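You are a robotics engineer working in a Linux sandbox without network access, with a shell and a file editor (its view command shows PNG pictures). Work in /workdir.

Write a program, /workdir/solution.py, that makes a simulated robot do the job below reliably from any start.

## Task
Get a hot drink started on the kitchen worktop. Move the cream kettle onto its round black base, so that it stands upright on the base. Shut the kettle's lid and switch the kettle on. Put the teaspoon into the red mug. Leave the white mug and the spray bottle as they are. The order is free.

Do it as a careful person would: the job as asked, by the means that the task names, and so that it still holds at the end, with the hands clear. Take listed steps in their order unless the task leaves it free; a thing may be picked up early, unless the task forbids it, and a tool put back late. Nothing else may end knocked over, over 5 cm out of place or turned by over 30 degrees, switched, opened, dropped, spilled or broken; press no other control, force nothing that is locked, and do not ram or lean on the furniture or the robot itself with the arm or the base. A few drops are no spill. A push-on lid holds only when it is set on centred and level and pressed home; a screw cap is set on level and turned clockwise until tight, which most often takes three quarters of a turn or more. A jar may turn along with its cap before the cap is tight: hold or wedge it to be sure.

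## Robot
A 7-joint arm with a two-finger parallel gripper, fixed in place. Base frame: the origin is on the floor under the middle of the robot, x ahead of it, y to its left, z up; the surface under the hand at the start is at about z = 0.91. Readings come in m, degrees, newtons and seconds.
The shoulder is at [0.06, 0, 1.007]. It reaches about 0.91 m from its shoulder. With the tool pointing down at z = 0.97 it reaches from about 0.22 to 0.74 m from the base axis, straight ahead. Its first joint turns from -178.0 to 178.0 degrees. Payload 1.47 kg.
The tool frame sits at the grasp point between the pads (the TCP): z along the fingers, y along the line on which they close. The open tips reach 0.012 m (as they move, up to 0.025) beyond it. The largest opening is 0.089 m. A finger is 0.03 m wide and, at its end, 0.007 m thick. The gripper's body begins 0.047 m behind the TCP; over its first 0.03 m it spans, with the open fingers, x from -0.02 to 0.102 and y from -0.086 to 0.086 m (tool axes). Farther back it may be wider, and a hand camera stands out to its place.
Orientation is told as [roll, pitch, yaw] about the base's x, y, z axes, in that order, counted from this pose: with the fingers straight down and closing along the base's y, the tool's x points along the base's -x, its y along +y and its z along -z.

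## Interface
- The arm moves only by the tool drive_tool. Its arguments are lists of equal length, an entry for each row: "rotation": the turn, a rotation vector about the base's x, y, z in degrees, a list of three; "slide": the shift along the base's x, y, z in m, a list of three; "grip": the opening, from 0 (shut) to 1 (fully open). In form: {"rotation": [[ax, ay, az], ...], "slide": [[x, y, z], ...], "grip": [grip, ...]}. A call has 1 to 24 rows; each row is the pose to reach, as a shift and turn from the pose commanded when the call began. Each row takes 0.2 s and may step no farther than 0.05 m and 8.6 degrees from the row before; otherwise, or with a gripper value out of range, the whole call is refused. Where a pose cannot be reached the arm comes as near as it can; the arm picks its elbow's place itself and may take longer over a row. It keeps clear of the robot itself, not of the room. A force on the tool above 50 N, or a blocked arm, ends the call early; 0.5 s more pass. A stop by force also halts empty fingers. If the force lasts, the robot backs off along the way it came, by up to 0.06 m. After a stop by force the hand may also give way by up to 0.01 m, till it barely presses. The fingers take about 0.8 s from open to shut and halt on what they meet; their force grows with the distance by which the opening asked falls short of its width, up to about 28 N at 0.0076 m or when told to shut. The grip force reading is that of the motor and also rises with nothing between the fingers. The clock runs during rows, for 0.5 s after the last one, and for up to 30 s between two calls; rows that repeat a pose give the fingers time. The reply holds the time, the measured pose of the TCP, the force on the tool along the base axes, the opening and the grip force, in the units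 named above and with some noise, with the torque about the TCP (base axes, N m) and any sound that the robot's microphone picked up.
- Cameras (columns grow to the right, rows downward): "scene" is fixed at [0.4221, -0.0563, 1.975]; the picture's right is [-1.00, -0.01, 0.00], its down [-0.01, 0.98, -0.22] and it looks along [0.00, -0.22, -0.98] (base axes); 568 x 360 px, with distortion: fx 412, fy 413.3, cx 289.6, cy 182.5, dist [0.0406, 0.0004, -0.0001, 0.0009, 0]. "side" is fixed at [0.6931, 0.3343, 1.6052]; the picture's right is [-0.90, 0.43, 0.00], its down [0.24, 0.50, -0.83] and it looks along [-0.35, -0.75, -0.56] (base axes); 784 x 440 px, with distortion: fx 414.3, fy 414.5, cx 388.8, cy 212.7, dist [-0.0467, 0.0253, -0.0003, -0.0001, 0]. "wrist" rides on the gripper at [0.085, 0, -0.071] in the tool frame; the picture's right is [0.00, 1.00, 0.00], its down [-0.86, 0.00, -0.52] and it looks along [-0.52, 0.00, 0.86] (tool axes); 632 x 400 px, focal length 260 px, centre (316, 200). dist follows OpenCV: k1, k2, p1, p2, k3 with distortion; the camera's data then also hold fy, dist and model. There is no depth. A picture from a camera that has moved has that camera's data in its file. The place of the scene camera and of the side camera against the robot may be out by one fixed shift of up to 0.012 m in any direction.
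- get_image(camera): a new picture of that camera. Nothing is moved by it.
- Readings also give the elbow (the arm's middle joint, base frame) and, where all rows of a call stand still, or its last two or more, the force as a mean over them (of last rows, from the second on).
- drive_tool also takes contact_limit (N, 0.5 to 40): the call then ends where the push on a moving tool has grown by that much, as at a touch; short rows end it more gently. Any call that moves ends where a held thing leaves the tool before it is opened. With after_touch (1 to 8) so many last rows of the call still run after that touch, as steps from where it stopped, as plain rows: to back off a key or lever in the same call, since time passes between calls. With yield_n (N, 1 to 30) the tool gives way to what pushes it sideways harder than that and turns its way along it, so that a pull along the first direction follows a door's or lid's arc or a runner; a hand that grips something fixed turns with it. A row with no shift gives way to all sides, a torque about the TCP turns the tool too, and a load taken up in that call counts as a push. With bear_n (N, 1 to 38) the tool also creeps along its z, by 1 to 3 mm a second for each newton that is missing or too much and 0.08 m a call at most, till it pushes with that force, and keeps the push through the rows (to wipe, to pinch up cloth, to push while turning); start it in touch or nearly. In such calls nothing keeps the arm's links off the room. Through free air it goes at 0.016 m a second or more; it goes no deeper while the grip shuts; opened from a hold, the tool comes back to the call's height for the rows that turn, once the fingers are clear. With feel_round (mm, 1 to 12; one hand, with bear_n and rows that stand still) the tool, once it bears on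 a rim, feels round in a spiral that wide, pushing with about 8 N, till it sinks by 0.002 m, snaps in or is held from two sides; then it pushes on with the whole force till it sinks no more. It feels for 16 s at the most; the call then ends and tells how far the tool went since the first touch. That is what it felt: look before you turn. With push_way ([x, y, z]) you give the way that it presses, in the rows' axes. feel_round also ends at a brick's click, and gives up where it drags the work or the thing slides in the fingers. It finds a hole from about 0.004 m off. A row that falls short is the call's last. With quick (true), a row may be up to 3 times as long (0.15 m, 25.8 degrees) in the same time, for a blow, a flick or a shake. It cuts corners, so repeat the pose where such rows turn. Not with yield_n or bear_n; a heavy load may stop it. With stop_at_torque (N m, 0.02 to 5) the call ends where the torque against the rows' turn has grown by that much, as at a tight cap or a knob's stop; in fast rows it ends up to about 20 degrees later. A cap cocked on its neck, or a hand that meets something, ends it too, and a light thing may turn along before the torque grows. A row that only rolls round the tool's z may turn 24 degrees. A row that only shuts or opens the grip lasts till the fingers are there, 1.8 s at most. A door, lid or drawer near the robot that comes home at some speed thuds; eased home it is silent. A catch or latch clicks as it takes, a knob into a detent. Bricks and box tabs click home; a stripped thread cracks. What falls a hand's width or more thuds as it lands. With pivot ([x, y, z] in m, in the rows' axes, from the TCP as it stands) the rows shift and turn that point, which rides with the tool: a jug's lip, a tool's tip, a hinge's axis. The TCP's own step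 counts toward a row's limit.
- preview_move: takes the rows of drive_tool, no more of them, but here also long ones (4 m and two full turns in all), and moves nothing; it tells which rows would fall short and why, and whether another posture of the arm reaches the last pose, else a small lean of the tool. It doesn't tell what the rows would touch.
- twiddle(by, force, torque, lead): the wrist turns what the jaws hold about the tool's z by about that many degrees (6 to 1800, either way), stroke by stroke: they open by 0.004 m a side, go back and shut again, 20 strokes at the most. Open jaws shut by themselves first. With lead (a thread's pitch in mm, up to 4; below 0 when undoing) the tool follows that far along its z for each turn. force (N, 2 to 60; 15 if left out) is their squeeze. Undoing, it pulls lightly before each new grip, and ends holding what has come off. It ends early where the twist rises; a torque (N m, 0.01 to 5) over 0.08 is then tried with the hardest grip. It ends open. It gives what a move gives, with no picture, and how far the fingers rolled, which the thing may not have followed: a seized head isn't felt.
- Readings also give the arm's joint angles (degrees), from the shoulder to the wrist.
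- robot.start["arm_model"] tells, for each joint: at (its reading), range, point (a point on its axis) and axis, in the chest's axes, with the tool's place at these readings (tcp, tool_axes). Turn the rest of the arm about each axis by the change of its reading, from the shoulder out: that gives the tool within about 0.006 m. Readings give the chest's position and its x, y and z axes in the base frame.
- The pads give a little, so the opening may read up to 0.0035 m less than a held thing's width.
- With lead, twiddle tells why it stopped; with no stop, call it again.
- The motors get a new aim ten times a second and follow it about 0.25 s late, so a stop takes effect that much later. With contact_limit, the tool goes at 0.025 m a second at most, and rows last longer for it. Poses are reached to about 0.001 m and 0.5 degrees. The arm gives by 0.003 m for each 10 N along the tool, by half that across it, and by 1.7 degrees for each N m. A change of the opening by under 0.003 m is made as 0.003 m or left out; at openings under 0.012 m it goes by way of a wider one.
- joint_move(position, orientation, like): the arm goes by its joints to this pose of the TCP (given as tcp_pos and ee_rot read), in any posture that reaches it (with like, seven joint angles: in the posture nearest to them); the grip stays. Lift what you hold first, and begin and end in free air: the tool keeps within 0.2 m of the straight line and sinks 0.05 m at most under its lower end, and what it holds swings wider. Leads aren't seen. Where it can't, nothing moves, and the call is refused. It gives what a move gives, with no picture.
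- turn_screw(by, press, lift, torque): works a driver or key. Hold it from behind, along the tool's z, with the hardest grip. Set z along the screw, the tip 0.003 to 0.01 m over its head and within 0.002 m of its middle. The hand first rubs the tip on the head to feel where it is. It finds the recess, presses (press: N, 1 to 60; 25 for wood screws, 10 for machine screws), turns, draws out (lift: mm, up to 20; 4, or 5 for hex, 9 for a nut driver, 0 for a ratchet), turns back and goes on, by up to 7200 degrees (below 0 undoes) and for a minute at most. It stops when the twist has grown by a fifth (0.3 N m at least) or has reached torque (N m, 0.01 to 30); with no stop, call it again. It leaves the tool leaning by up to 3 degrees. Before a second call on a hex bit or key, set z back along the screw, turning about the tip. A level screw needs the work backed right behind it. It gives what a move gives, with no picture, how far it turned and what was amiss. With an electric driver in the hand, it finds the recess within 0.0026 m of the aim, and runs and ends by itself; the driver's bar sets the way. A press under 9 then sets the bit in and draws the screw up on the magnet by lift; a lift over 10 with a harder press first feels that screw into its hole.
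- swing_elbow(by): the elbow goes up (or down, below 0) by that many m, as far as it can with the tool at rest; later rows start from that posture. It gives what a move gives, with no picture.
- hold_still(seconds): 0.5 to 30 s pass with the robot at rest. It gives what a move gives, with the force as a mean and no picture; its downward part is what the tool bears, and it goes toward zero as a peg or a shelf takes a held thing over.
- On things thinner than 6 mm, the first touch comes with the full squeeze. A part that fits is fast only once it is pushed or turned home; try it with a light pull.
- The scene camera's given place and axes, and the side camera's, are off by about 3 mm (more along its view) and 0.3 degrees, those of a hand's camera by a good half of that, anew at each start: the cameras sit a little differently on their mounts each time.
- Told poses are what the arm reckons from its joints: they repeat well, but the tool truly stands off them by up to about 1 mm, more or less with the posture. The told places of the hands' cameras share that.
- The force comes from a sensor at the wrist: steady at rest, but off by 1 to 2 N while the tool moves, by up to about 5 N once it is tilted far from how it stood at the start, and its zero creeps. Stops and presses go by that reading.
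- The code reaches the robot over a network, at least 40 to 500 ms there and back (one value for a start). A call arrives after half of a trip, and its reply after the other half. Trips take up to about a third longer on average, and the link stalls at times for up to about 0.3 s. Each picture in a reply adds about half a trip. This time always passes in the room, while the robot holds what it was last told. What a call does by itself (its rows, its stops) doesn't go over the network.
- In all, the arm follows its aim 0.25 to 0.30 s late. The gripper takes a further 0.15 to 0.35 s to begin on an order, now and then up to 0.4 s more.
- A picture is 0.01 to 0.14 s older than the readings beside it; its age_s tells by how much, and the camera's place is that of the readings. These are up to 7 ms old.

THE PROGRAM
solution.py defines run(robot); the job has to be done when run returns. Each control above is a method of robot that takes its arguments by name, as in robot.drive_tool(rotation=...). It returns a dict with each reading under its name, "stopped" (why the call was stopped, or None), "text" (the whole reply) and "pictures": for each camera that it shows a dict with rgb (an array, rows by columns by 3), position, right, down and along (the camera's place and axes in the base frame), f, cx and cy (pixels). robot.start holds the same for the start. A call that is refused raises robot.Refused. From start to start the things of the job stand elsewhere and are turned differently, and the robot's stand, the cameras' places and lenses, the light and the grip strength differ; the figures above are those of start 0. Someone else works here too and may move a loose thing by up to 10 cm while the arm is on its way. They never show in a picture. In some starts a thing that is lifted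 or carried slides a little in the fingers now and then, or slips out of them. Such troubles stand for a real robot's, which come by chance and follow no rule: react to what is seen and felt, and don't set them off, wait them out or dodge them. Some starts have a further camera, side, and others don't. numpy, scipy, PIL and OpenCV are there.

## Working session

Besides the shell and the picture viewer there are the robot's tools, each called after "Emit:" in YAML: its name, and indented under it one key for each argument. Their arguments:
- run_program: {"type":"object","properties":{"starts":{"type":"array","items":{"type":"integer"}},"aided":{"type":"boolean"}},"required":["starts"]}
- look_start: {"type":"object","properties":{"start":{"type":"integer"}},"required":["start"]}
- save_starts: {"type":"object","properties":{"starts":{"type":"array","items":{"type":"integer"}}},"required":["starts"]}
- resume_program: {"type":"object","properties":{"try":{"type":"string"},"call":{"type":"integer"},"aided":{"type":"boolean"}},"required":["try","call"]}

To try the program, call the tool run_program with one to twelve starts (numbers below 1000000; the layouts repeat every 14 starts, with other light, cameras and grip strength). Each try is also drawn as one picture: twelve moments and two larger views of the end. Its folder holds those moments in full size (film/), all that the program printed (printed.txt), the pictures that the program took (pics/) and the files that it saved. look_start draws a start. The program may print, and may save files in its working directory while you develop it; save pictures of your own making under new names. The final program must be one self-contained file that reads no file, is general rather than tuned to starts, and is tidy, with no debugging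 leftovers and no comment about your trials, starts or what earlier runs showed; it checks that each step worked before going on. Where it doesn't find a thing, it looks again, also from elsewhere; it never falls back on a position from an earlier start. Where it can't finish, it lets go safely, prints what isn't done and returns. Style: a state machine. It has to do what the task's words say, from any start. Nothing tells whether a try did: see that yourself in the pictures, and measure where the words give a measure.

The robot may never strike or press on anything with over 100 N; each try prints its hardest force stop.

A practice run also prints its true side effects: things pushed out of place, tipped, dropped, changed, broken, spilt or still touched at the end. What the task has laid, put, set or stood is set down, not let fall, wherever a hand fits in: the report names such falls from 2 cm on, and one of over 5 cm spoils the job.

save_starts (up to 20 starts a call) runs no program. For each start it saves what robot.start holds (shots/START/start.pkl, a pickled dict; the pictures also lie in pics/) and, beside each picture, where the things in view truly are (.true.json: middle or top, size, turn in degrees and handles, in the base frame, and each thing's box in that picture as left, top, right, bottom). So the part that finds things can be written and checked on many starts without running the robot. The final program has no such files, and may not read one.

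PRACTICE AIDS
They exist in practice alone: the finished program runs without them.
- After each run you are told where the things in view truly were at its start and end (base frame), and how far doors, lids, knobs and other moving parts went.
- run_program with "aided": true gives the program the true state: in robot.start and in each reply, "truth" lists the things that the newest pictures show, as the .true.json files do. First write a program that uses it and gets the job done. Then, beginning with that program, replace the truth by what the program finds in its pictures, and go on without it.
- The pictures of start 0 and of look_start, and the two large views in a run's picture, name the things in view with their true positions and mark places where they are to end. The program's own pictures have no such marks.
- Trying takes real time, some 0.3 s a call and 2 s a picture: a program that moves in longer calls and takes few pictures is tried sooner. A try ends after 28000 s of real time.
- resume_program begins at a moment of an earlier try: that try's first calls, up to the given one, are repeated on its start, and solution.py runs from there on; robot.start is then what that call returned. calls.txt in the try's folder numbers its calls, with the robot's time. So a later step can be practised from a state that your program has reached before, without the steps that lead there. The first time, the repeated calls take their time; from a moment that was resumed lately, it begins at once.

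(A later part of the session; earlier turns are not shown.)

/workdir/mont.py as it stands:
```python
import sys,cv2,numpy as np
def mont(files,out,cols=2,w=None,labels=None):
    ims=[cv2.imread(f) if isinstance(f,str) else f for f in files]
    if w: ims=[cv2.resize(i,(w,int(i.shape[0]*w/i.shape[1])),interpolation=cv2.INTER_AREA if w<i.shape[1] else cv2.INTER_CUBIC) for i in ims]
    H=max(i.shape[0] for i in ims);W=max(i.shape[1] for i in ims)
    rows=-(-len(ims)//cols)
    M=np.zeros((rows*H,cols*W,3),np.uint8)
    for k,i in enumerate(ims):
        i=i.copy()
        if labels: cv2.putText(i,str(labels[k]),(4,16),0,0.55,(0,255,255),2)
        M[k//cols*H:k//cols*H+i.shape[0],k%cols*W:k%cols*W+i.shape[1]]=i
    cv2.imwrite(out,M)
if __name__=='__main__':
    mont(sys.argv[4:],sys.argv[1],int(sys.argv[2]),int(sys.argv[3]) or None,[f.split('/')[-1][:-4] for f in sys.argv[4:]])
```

View /workdir/v/scene.png

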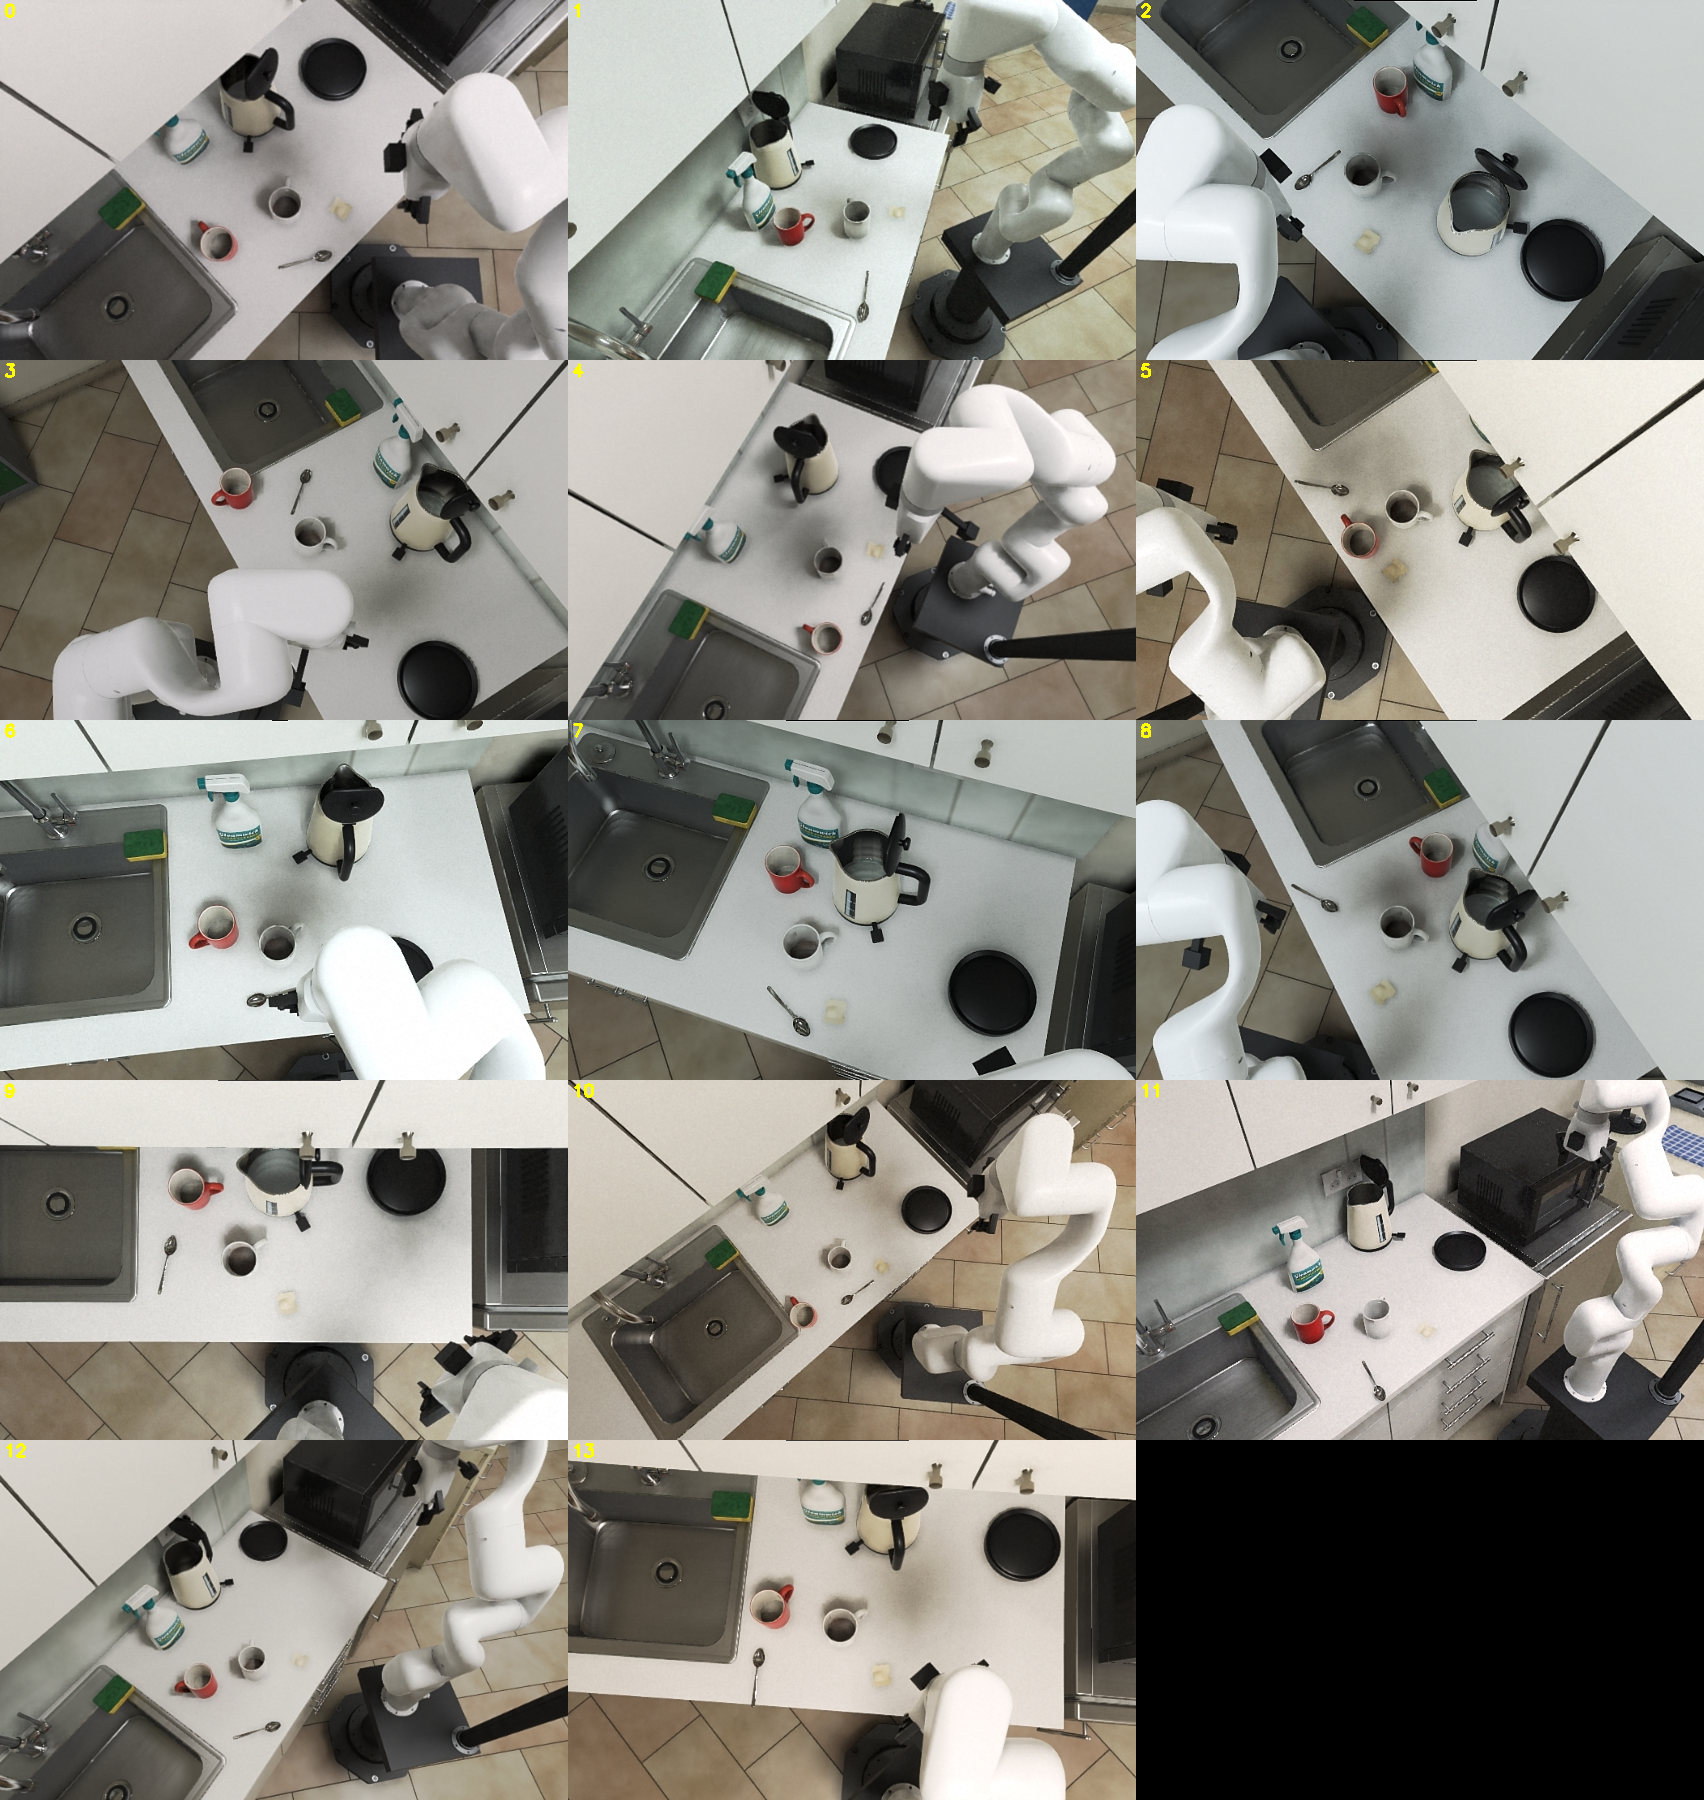

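View /workdir/v/side.png

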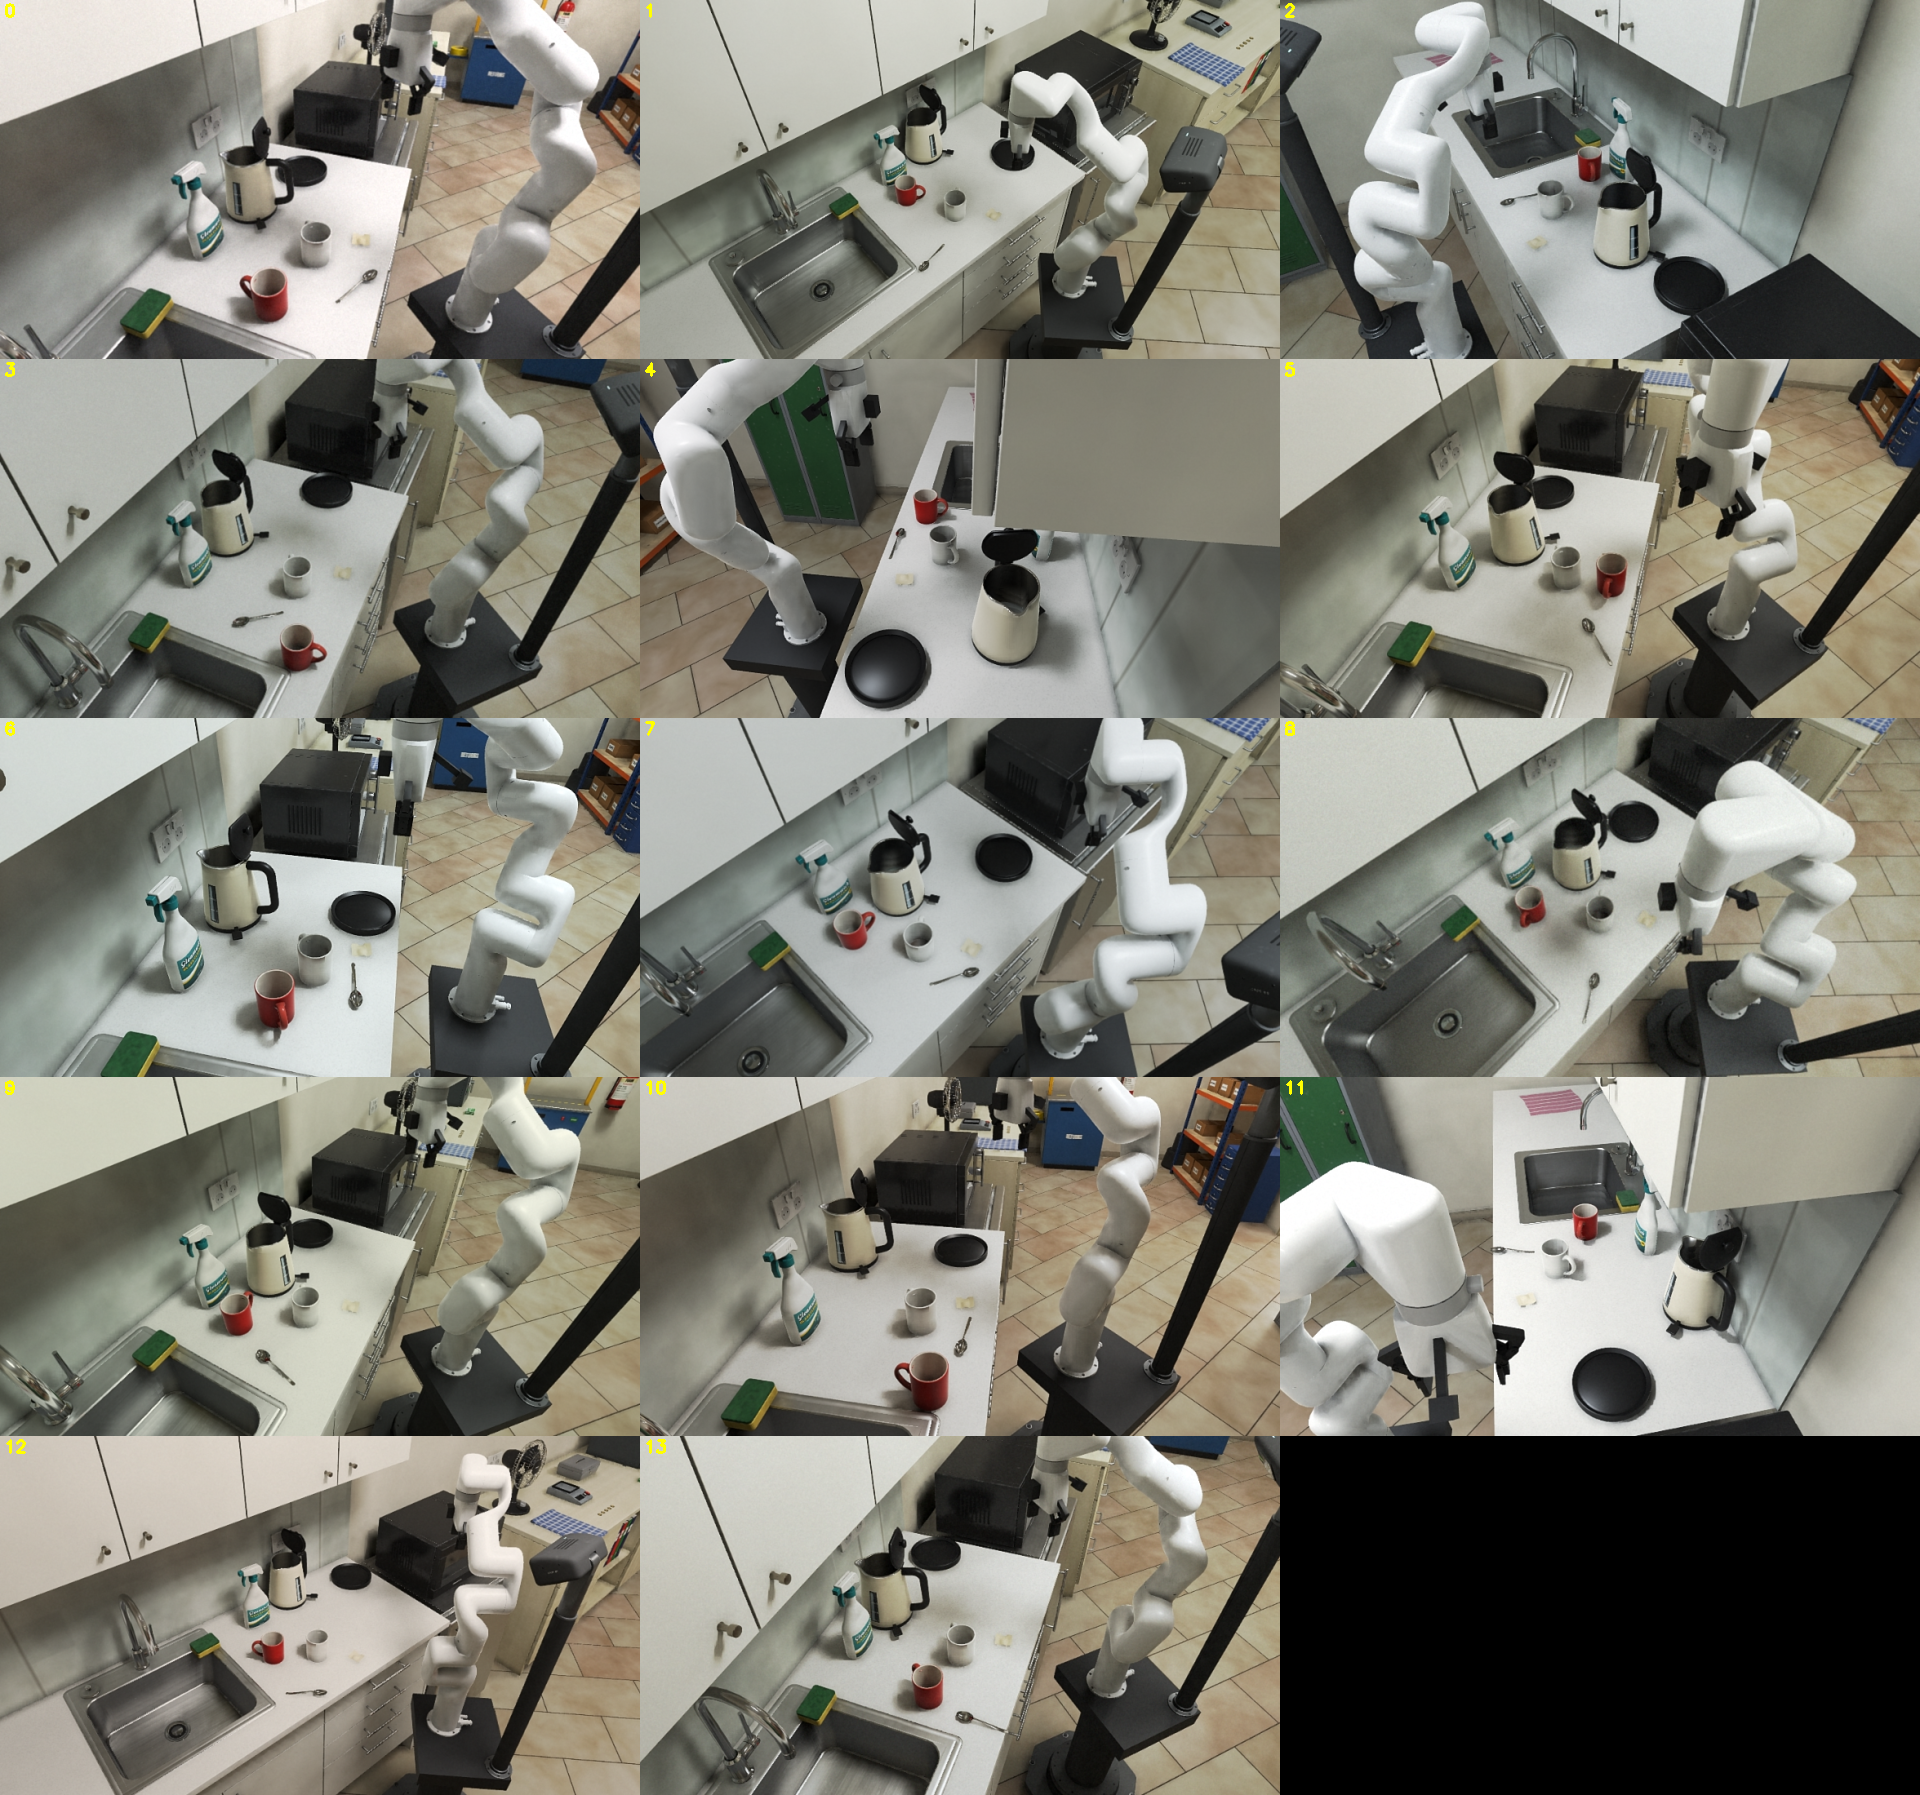

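View /workdir/v/wrist.png

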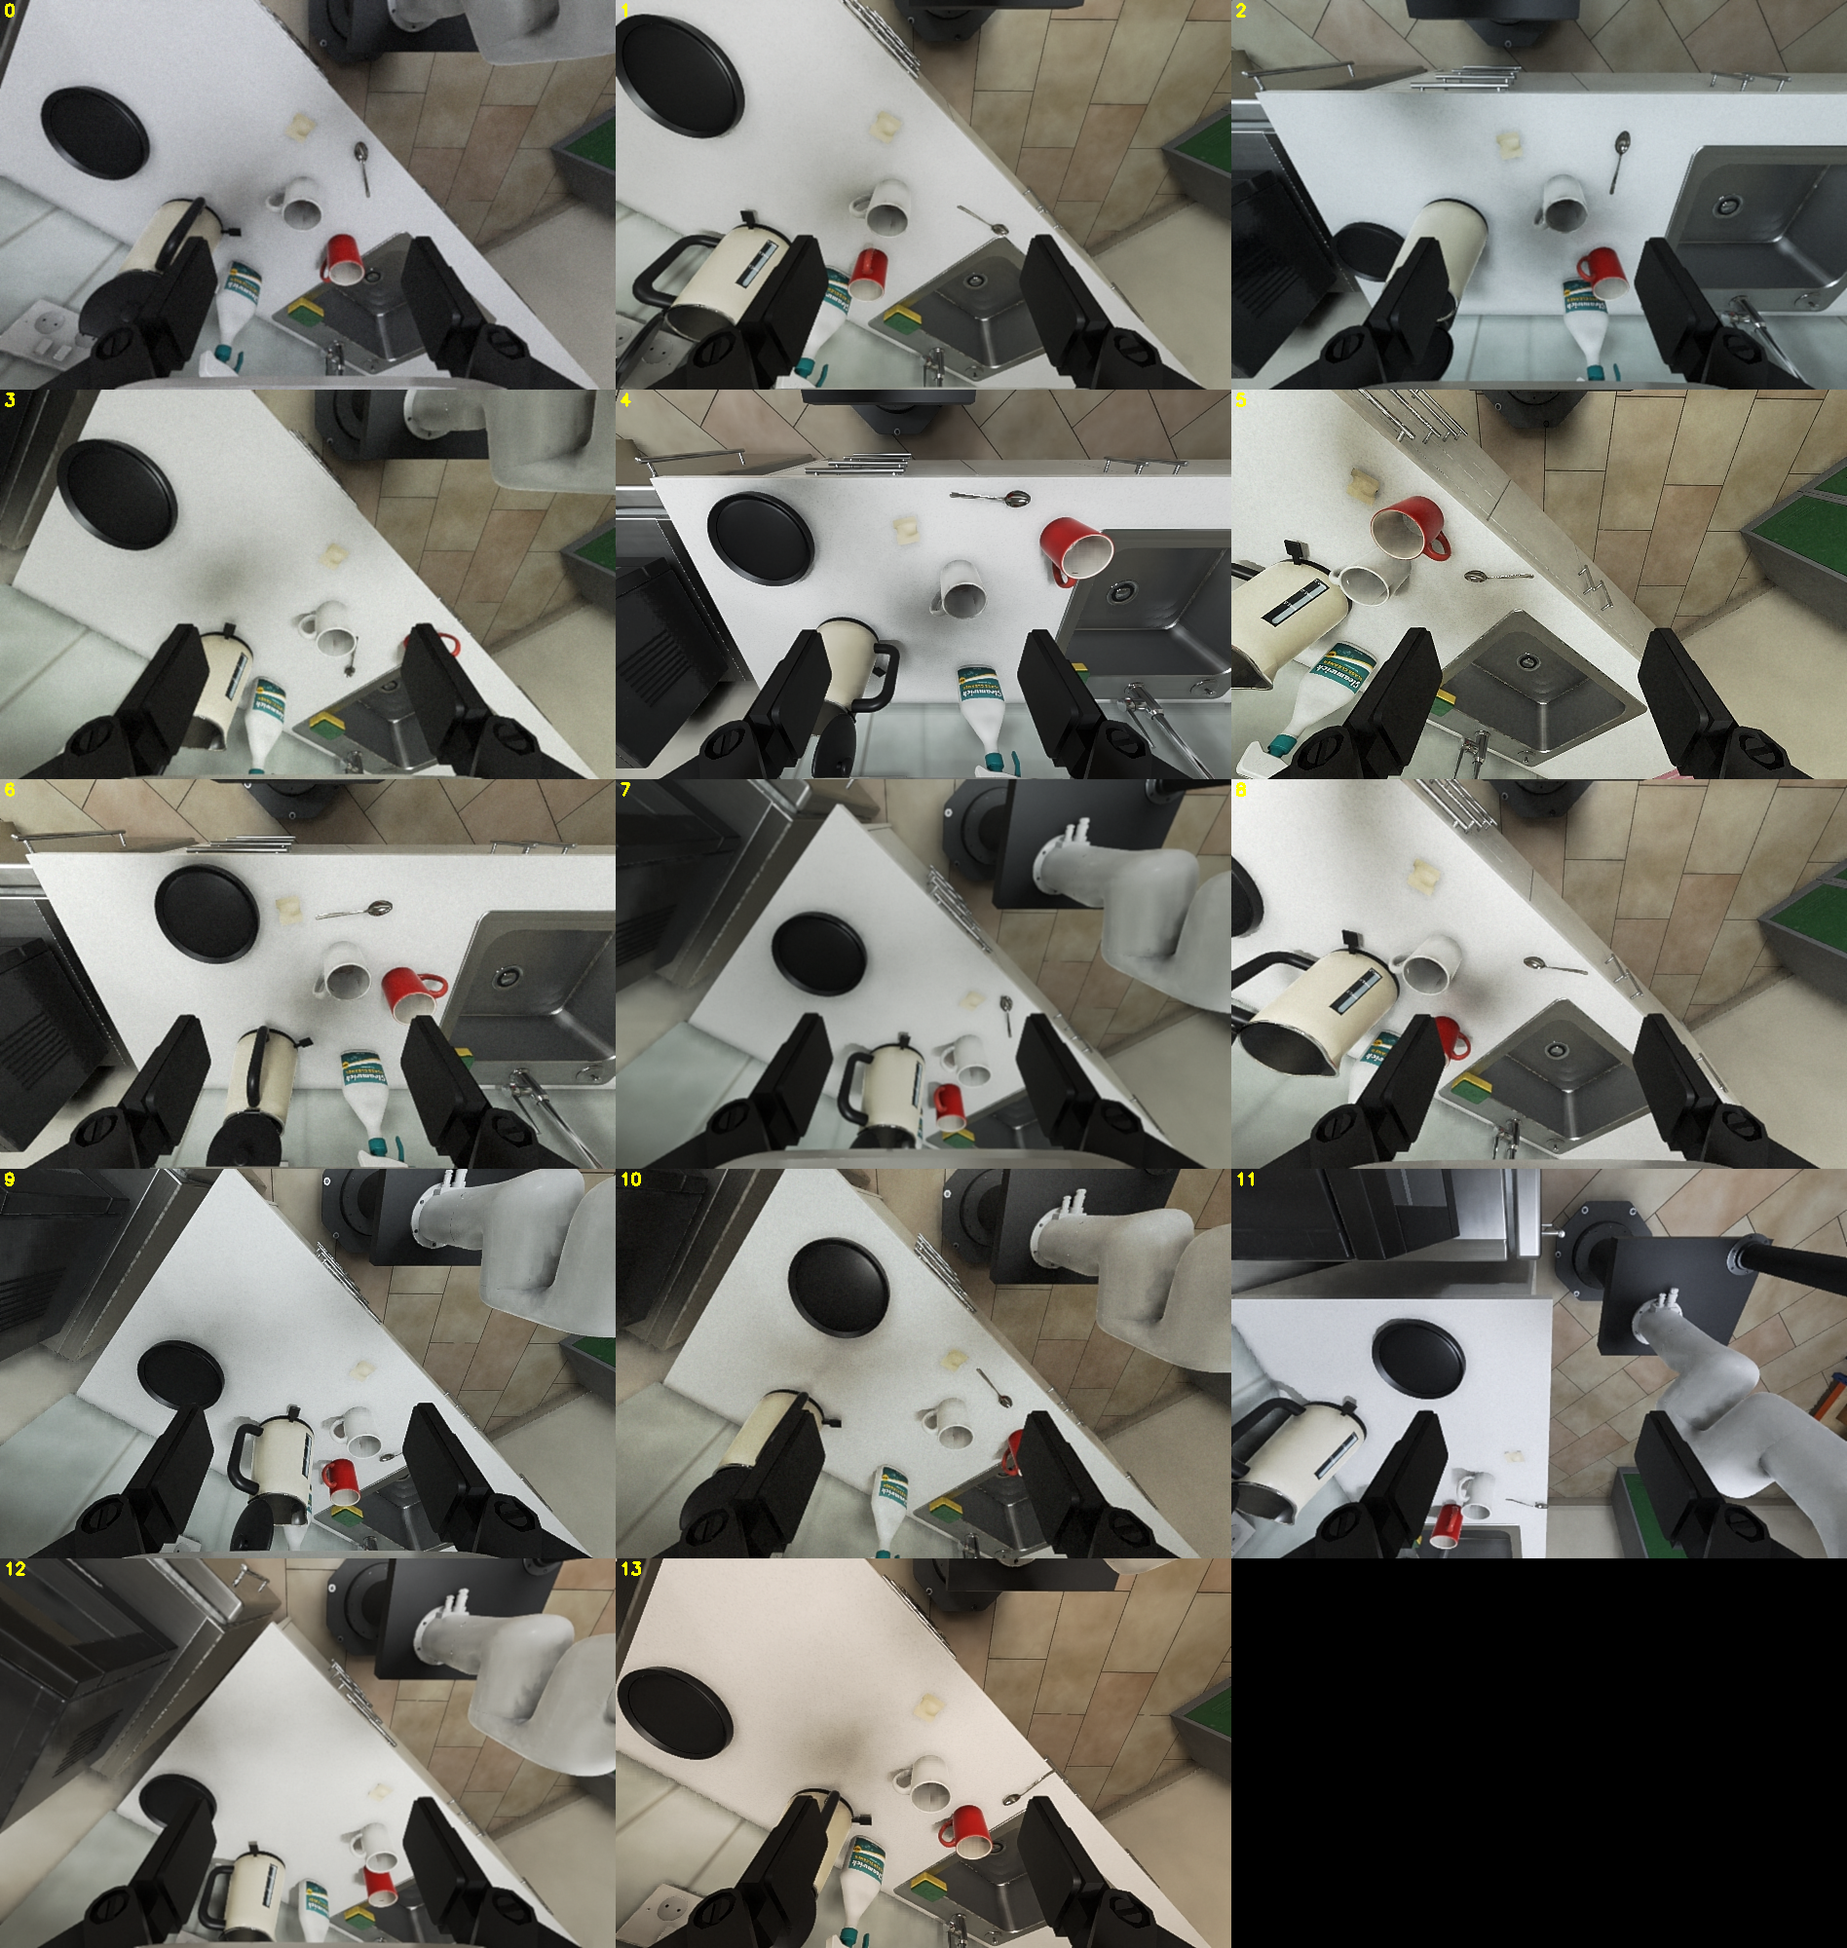

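```bash
cd /workdir; cat > devlib.py <<'E'
import pickle,json,glob,numpy as np,cv2
from scipy.spatial.transform import Rotation as Rot
class Cam:
    def __init__(s,p):
        s.rgb=p.get('rgb'); s.p=np.array(p['position'],float)
        R=np.array([p['right'],p['down'],p['along']],float)
        u,_,vt=np.linalg.svd(R); s.R=u@vt
        s.K=np.array([[p['f'],0,p['cx']],[0,p.get('fy',p['f']),p['cy']],[0,0,1.]])
        s.d=np.array(p.get('dist',np.zeros(5)),float)
    def proj(s,P):
        P=np.asarray(P,float); c=(P.reshape(-1,3)-s.p)@s.R.T
        x=c[:,0]/c[:,2];y=c[:,1]/c[:,2];r=x*x+y*y;k1,k2,p1,p2,k3=s.d
        g=1+r*(k1+r*(k2+r*k3))
        xd=x*g+2*p1*x*y+p2*(r+2*x*x);yd=y*g+p1*(r+2*y*y)+2*p2*x*y
        o=np.stack([xd*s.K[0,0]+s.K[0,2],yd*s.K[1,1]+s.K[1,2]],1)
        o[(c[:,2]<0.01)|(r>4)]=np.nan
        return o.reshape(P.shape[:-1]+(2,))
    def ray(s,uv):
        uv=np.asarray(uv,float); n=cv2.undistortPoints(uv.reshape(-1,1,2),s.K,s.d).reshape(-1,2)
        d=np.c_[n,np.ones(len(n))]@s.R
        return (d/np.linalg.norm(d,axis=1,keepdims=True)).reshape(uv.shape[:-1]+(3,))
    def onz(s,uv,z):
        d=s.ray(uv); return s.p+d*((z-s.p[2])/d[...,2])[...,None]
def start(i): return pickle.load(open(f'shots/{i}/start.pkl','rb'))
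def truth(i):
    out=[]
    for f in sorted(glob.glob(f'shots/{i}/pics/*.true.json')):
        for t in json.load(open(f))['things']:
            t=dict(t);t.pop('box',None)
            if t not in out: out.append(t)
    return out
def loadpic(f):
    p=json.load(open(f[:-4]+'.json')); p['rgb']=cv2.imread(f)[...,::-1].copy(); return p
def Rz(a):
    a=np.radians(a);return np.array([[np.cos(a),-np.sin(a),0],[np.sin(a),np.cos(a),0],[0,0,1]])
def tri(cams,uvs):
    A=np.zeros((3,3));b=np.zeros(3)
    for c,uv in zip(cams,uvs):
        d=c.ray(uv);M=np.eye(3)-np.outer(d,d);A+=M;b+=M@c.p
    return np.linalg.solve(A,b)
E
python3 -c "
from devlib import *
from mont import mont
ims=[]
ang={2:0,4:0,6:0,11:-90}
for i in range(14):
    s=start(i);c=Cam(s['pictures']['scene'])
    u=np.arange(1.0,0.1,-0.003);v=np.arange(1.0,-0.7,-0.003)
    U,V=np.meshgrid(u,v,indexing='ij')
    P=np.stack([U,V,0*U+0.91],-1)@Rz(ang.get(i,-45)).T
    m=np.nan_to_num(c.proj(P),nan=-1).astype('f4')
    im=cv2.remap(c.rgb[...,::-1].copy(),m[...,0],m[...,1],1)
    for k in np.arange(0.2,1.0,0.1): cv2.line(im,(0,int((1-k)/0.003)),(8,int((1-k)/0.003)),(0,0,255),1)
    for k in np.arange(-0.6,1.0,0.1): cv2.line(im,(int((1-k)/0.003),299),(int((1-k)/0.003),290 if abs(k)>1e-6 else 270),(0,0,255),1)
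    ims.append(im)
mont(ims,'v/a.png',3,None,range(14))
"
```

```text
(no output)
```

View /workdir/v/a.png

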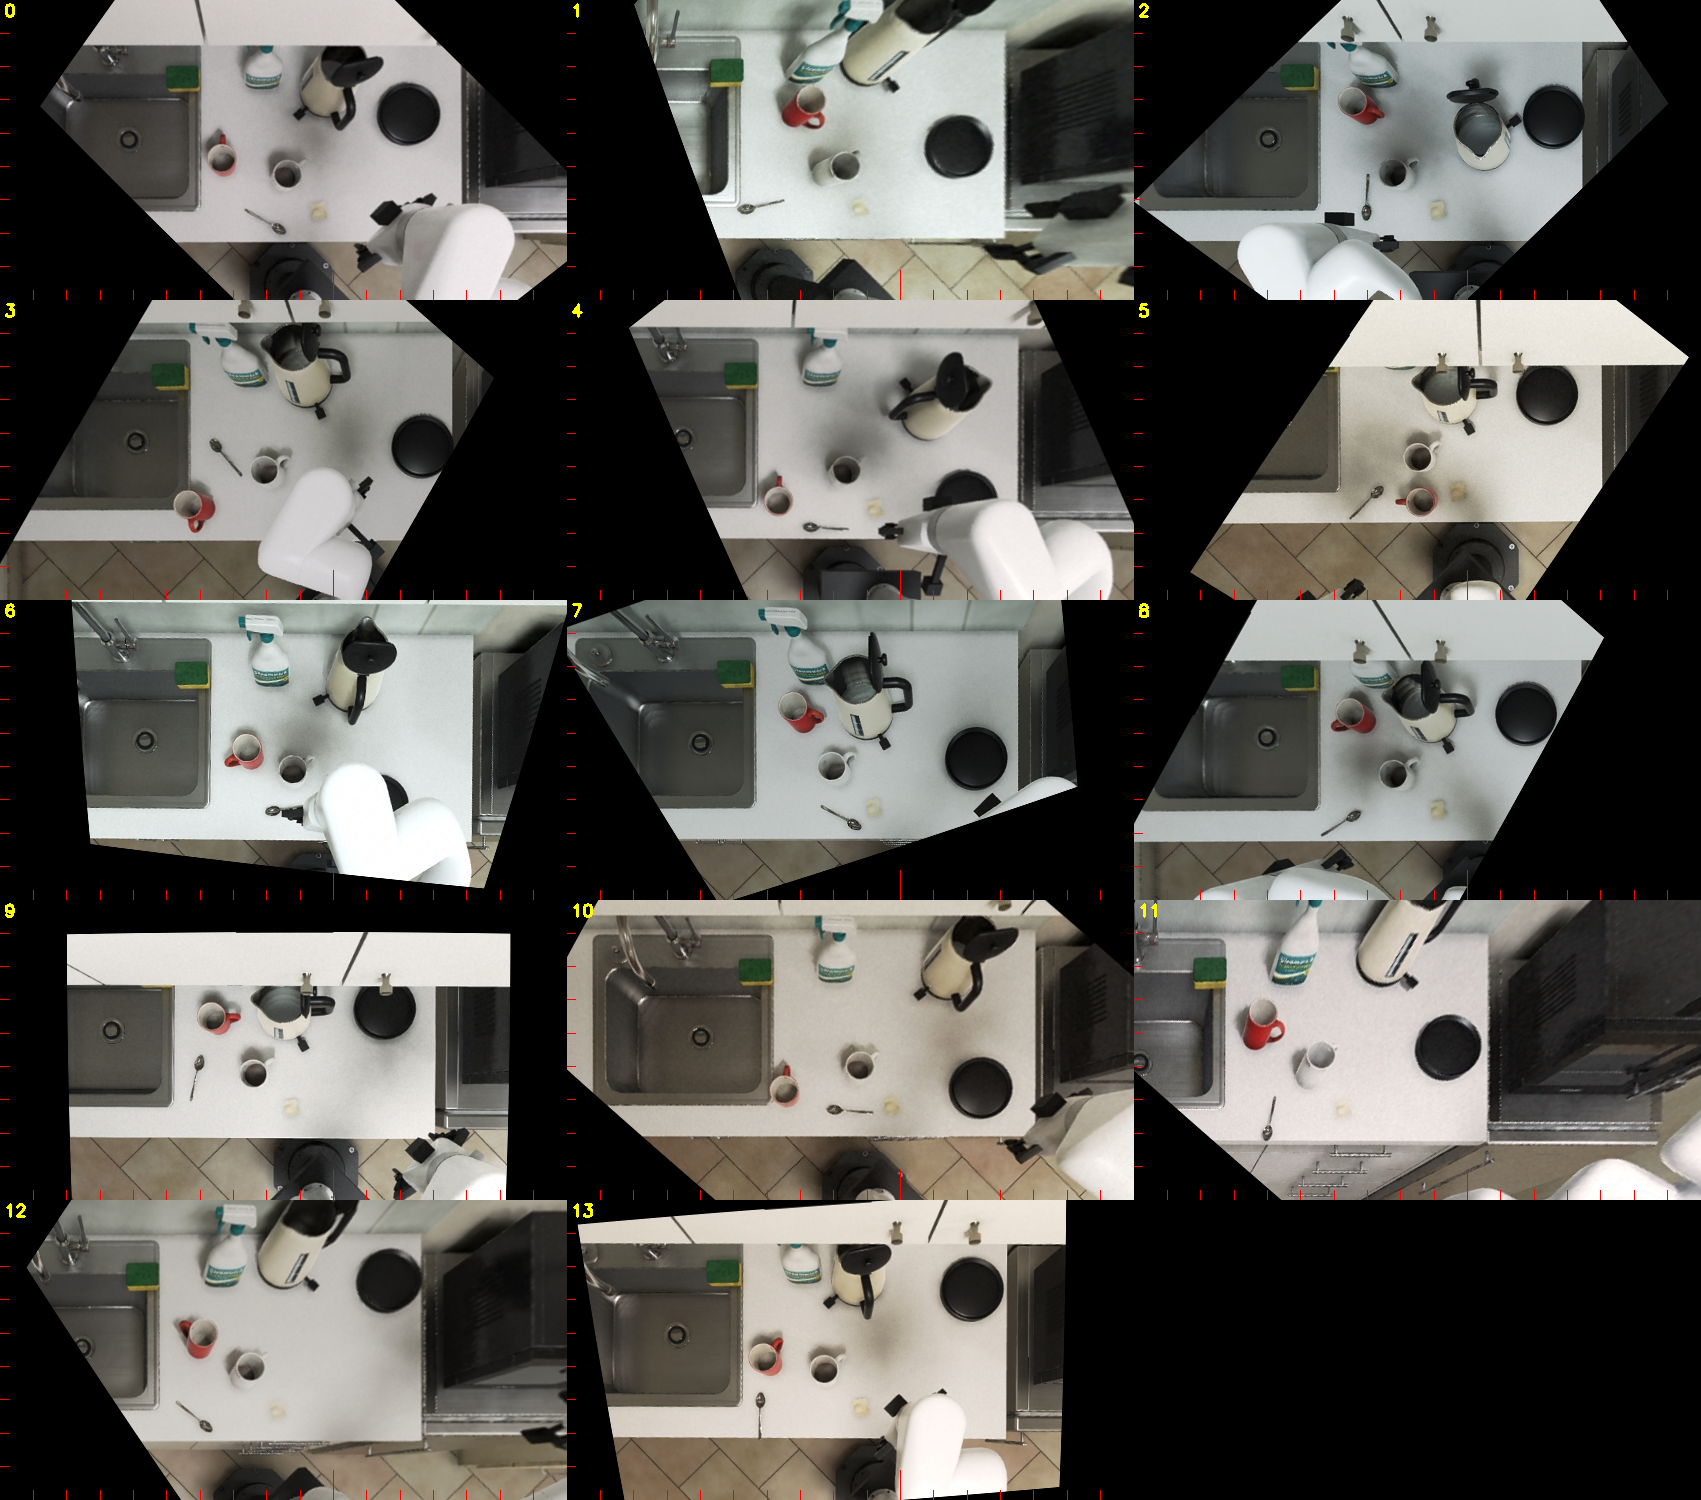

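```bash
cd /workdir; cat > hand.py <<'E'
import numpy as np
from scipy.spatial.transform import Rotation as Rot
R0=np.diag([-1.,1,-1])
def unit(v): v=np.asarray(v,float); return v/np.linalg.norm(v)
def frame(z,x):
    z=unit(z); x=unit(np.asarray(x,float)-z*np.dot(x,z)); return np.stack([x,np.cross(z,x),z],1)
def rv(v): return Rot.from_rotvec(v,degrees=True).as_matrix()
def rvec(R): return Rot.from_matrix(R).as_rotvec(degrees=True)
def hd(a): return np.array([np.cos(np.radians(a)),np.sin(np.radians(a)),0])
UP=np.array([0,0,1.])
def rpy(R): return Rot.from_matrix(R@R0.T).as_euler('xyz',degrees=True)
CAMP=np.array([0.085,0,-0.071]); CAMR=np.array([[0,1,0],[-0.856,0,-0.517],[-0.517,0,0.856]])
class Hand:
    def __init__(s,robot):
        s.r=robot; s.take(robot.start); s.p,s.R=s.mp,s.mR; s.g=min(1,robot.start['gripper_width']/0.0887)
    def take(s,o):
        s.o=o; s.mp=np.array(o['tcp_pos']); s.mR=Rot.from_euler('xyz',o['ee_rot'],degrees=True).as_matrix()@R0
        s.q=np.array(o['joint angles']); return o
    def show(s,tag=''):
        o=s.o; print(tag,'t',o['time_s'],'p',o['tcp_pos'],'err',np.round((s.mp-s.p)*1000,1),np.round(rvec(s.mR@s.R.T),1),'F',o['ft_force'],'T',o['ft_torque'],'w',o['gripper_width'],o['grasp_force'],'q',o['joint angles'],o['stopped'] or '',[l for l in o['text'].split('\n') if 'sound' in l.lower()])
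    def rows(s,poses,g=None,**k):
        if g is not None: s.g=g
        for i in range(0,len(poses),22):
            c=poses[i:i+22]
            o=s.take(s.r.drive_tool(rotation=[rvec(R@s.R.T).tolist() for p,R in c],slide=[(p-s.p).tolist() for p,R in c],grip=[s.g]*len(c),**k))
            if o['stopped']: s.p,s.R=s.mp,s.mR; return o
            s.p,s.R=c[-1]
        return o
    def line(s,p=None,R=None,step=0.04,astep=8,p0=None,Ra=None):
        p0=s.p if p0 is None else p0; Ra=s.R if Ra is None else Ra
        p=p0 if p is None else np.array(p,float); R=Ra if R is None else R
        w=rvec(R@Ra.T); n=max(1,int(np.ceil(max(np.linalg.norm(p-p0)/step,np.linalg.norm(w)/astep))))
        return [(p0+(p-p0)*t,rv(w*t)@Ra) for t in np.arange(1,n+1)/n]
    def go(s,p=None,R=None,step=0.04,astep=8,g=None,**k): return s.rows(s.line(p,R,step,astep),g,**k)
    def grip(s,g): return s.rows([(s.p,s.R)]*2,g)
    def jm(s,p,R,like=None):
        k={} if like is None else {'like':list(map(float,like))}
        o=s.take(s.r.joint_move(position=list(map(float,p)),orientation=rpy(R).tolist(),**k)); s.p,s.R=(s.mp,s.mR) if o['stopped'] else (np.array(p,float),R); return o
    def still(s,t=0.5): return s.take(s.r.hold_still(seconds=t))
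    def pic(s,c='wrist'): return s.r.get_image(camera=c)
def lookat(cp,target,up=UP):
    a=unit(np.array(target)-cp); d=unit(-up+a*np.dot(up,a)); C=np.array([np.cross(d,a),d,a])
    R=C.T@CAMR; u,_,vt=np.linalg.svd(R); R=u@vt
    return np.array(cp)-R@CAMP,R
def thing(o,n): return [t for t in o['truth'] if t['name']==n][0]
E
cat > solution.py <<'E'
import sys; sys.path.insert(0,'/workdir')
from hand import *
def run(robot):
    h=Hand(robot)
    k=thing(robot.start,'kettle'); print(k)
    c=np.array(k['centre'])-0.031*hd(k['yaw'])
    o=h.go([0.33,0.0,1.28]); print(o.keys()); print(o['text'])
    R=frame([0,0,-1],[1,0,0])
    o=h.jm([0.36,0,1.25],R,[0,-15,0,60,0,80,0]);h.show()
    print(h.pic().keys())
    for az,r,z in [(180,0.33,1.33),(180,0.30,1.15),(215,0.27,1.15),(250,0.27,1.15),(260,0.24,1.22),(250,0.2,1.33),(180,0.25,1.36),(130,0.25,1.33),(120,0.27,1.25)]:
        p,R=lookat(c*[1,1,0]+r*hd(az)+UP*z,c+UP*0.04)
        h.go(p,R);h.still();h.show(str(az)); h.pic()
        if az in(215,130): h.pic('side');h.pic('scene')
E
```

```text
(no output)
```

Emit:
run_program:
  starts: [6]
  aided: true

```text
start 6: the program ran to its end; ended at 44 s after 34 calls; force stops 0; side effects: kettle base was pushed out of place; picture: runs/002_start6/film.png
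truly, at the start (base frame, m): kettle middle [0.707, -0.037, 1.008], turned 177.0 degrees; kettle base top [0.383, -0.115, 0.927], turned 156.0 degrees; kettle lid middle [0.685, -0.037, 1.166], turned to 81.9 degrees (shut 0.0, open 82.0); kettle switch middle [0.688, 0.061, 0.932], turned to -0.0 degrees (shut 0.0, open 14.0); teaspoon middle [0.373, 0.146, 0.917], turned 100.0 degrees; mug middle [0.517, 0.274, 0.957], turned 120.0 degrees; mug middle [0.48, 0.12, 0.957], turned -50.0 degrees; tea bag middle [0.371, 0.03, 0.915]; kettle base middle [0.383, -0.115, 0.921], turned 156.0 degrees
truly, at the end (base frame, m): kettle middle [0.707, -0.037, 1.008], turned 177.0 degrees; kettle base top [0.559, -0.282, 0.927], turned -148.0 degrees; kettle lid middle [0.685, -0.037, 1.166], turned to 81.9 degrees (shut 0.0, open 82.0); kettle switch middle [0.688, 0.061, 0.932], turned to -0.0 degrees (shut 0.0, open 14.0); teaspoon middle [0.373, 0.146, 0.917], turned 100.0 degrees; mug middle [0.517, 0.274, 0.957], turned 120.0 degrees; mug middle [0.48, 0.12, 0.957], turned -50.0 degrees; tea bag middle [0.371, 0.03, 0.915]; spray bottle trigger middle [0.76, 0.237, 1.135], turned to -0.0 degrees (shut 0.0, open 20.0); spray bottle middle [0.76, 0.2, 1.045], turned -90.0 degrees; socket switch middle [0.879, -0.035, 1.167], turned to -7.0 degrees (shut -7.0, open 7.0); second socket switch middle [0.878, -0.065, 1.167], turned to 7.0 degrees (shut -7.0, open 7.0)
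truly, parts that move: kettle lid turns from 0 (shut) to 82 (open) degrees: 81.9 at the start, 81.9 to 81.9 on the way, 81.9 at the end; kettle switch turns from 0 (shut) to 14 (open) degrees: -0 at the start, -0 to -0 on the way, -0 at the end; spray bottle trigger turns from 0 (shut) to 20 (open) degrees: -0 at the start, -0 to -0 on the way, -0 at the end; socket switch turns from -7 (shut) to 7 (open) degrees: -7 at the start, -7 to -7 on the way, -7 at the end; second socket switch turns from -7 (shut) to 7 (open) degrees: 7 at the start, 7 to 7 on the way, 7 at the end; top drawer slides from 0 (shut) to 475 (open) mm: 0 at the start, 0 to 0 on the way, 0 at the end; second drawer slides from 0 (shut) to 475 (open) mm: 0 at the start, 0 to 0 on the way, 0 at the end
ft_force', 'ft_torque', 'gripper_width', 'grasp_force', 'joint angles', 'elbow', "joints allow a turn about the tool's z of", 'chest position', 'chest axes', 'truth', 'pictures'])
time_s: 1.1
tcp_pos: [0.3297, -0.0001, 1.2795]
ee_rot: [0.1, 0.0, 0.0]
ft_force: [-0.1, 0.2, 0.0]
ft_torque: [-0.02, -0.02, 0.01]
gripper_width: 0.0889
grasp_force: 0.1
joint angles: [60.7, -32.1, -29.6, 84.5, -18.1, 122.7, -155.1]
elbow: [0.025, -0.1152, 1.2798]
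joints allow a turn about the tool's z of: [360.0, -70.0]
chest position: [0.0, -0.0, 1.0071]
chest axes: [[1.0, 0.0, 0.0], [0.0, 1.0, 0.0], [0.0, 0.0, 1.0]]
 t 5.2 p [0.36, -0.0, 1.2497] err [ 0.  -0.  -0.3] [-0.2 -0.   0.1] F [-0.2, 0.1, 0.2] T [-0.01, -0.02, 0.0] w 0.0889 0.1 q [1.5, -22.9, -0.8, 91.1, -0.5, 111.8, 0.4]  []
dict_keys(['stopped', 'text', 'taken', 'truth', 'pictures'])
180 t 10.1 p [0.4644, -0.0383, 1.2343] err [ 0.3  0.3 -0.3] [0.1 0.2 0.2] F [0.7, -0.6, 1.0] T [0.02, 0.18, 0.07] w 0.0889 0.1 q [4.6, -53.1, -9.5, 159.3, 0.3, -6.9, -7.8]  []
180 t 13.8 p [0.5249, -0.0391, 1.0863] err [-0.6 -0.5  4.1] [ 0.1 -0.4  0.2] F [0.7, -0.6, 1.0] T [-0.01, 0.13, 0.06] w 0.0889 0.0 q [21.5, 14.3, -33.0, 158.2, -8.7, -94.5, 9.5]  []
215 t 17.4 p [0.5864, -0.1448, 1.0795] err [-0.2 -0.2  0.2] [-0.1 -0.1 -0.2] F [0.9, -0.8, 1.0] T [-0.12, 0.1, 0.16] w 0.0889 0.0 q [-33.0, 37.3, -9.4, 108.1, -68.7, -94.7, 35.1]  []
250 t 22.1 p [0.6336, -0.1813, 1.0792] err [-41.2  31.   -0.1] [  0.1   0.  -16.2] F [0.4, -0.7, 0.9] T [-0.13, 0.07, 0.11] w 0.0889 0.1 q [-42.7, 71.8, 8.0, 37.4, -88.5, -94.7, 71.7]  []
260 t 25.0 p [0.6347, -0.1805, 1.0812] err [-72.7  31.3 -48.5] [ 13.5  -5.9 -25.7] F [0.8, -0.6, 0.7] T [-0.13, 0.05, 0.15] w 0.0889 0.1 q [-41.9, 76.2, 7.5, 27.4, -88.3, -94.8, 77.0]  []
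250 t 29.2 p [0.6082, -0.1661, 1.1744] err [-72.   31.2 -49.3] [  9.1 -15.8 -23.2] F [0.8, -0.8, 1.0] T [-0.1, 0.13, 0.18] w 0.0889 0.0 q [-45.5, 39.0, 4.7, 66.1, -99.0, -83.6, 67.0]  []
180 t 34.6 p [0.4531, -0.0077, 1.2063] err [-72.2  30.9 -49.4] [-10.2 -13.9 -23.9] F [0.8, -0.1, 1.1] T [0.08, 0.17, -0.07] w 0.0889 0.0 q [-71.6, -78.5, 30.6, 147.5, -92.0, -35.9, 119.6]  []
130 t 39.1 p [0.4763, 0.0679, 1.2076] err [-0.1 -0.1  0.2] [-0.  -0.   0.1] F [0.2, 0.3, 0.9] T [0.13, 0.12, -0.08] w 0.0889 0.1 q [-118.2, -108.4, 15.6, 113.5, -103.9, -78.1, 174.1]  []
120 t 43.2 p [0.4773, 0.0707, 1.2086] err [ 0.1  0.  -0.1] [0.  0.  0.1] F [0.6, 0.1, 1.0] T [0.13, 0.12, -0.1] w 0.0889 0.1 q [-120.4, -108.6, 13.6, 112.7, -102.6, -80.2, 174.7]  []
```

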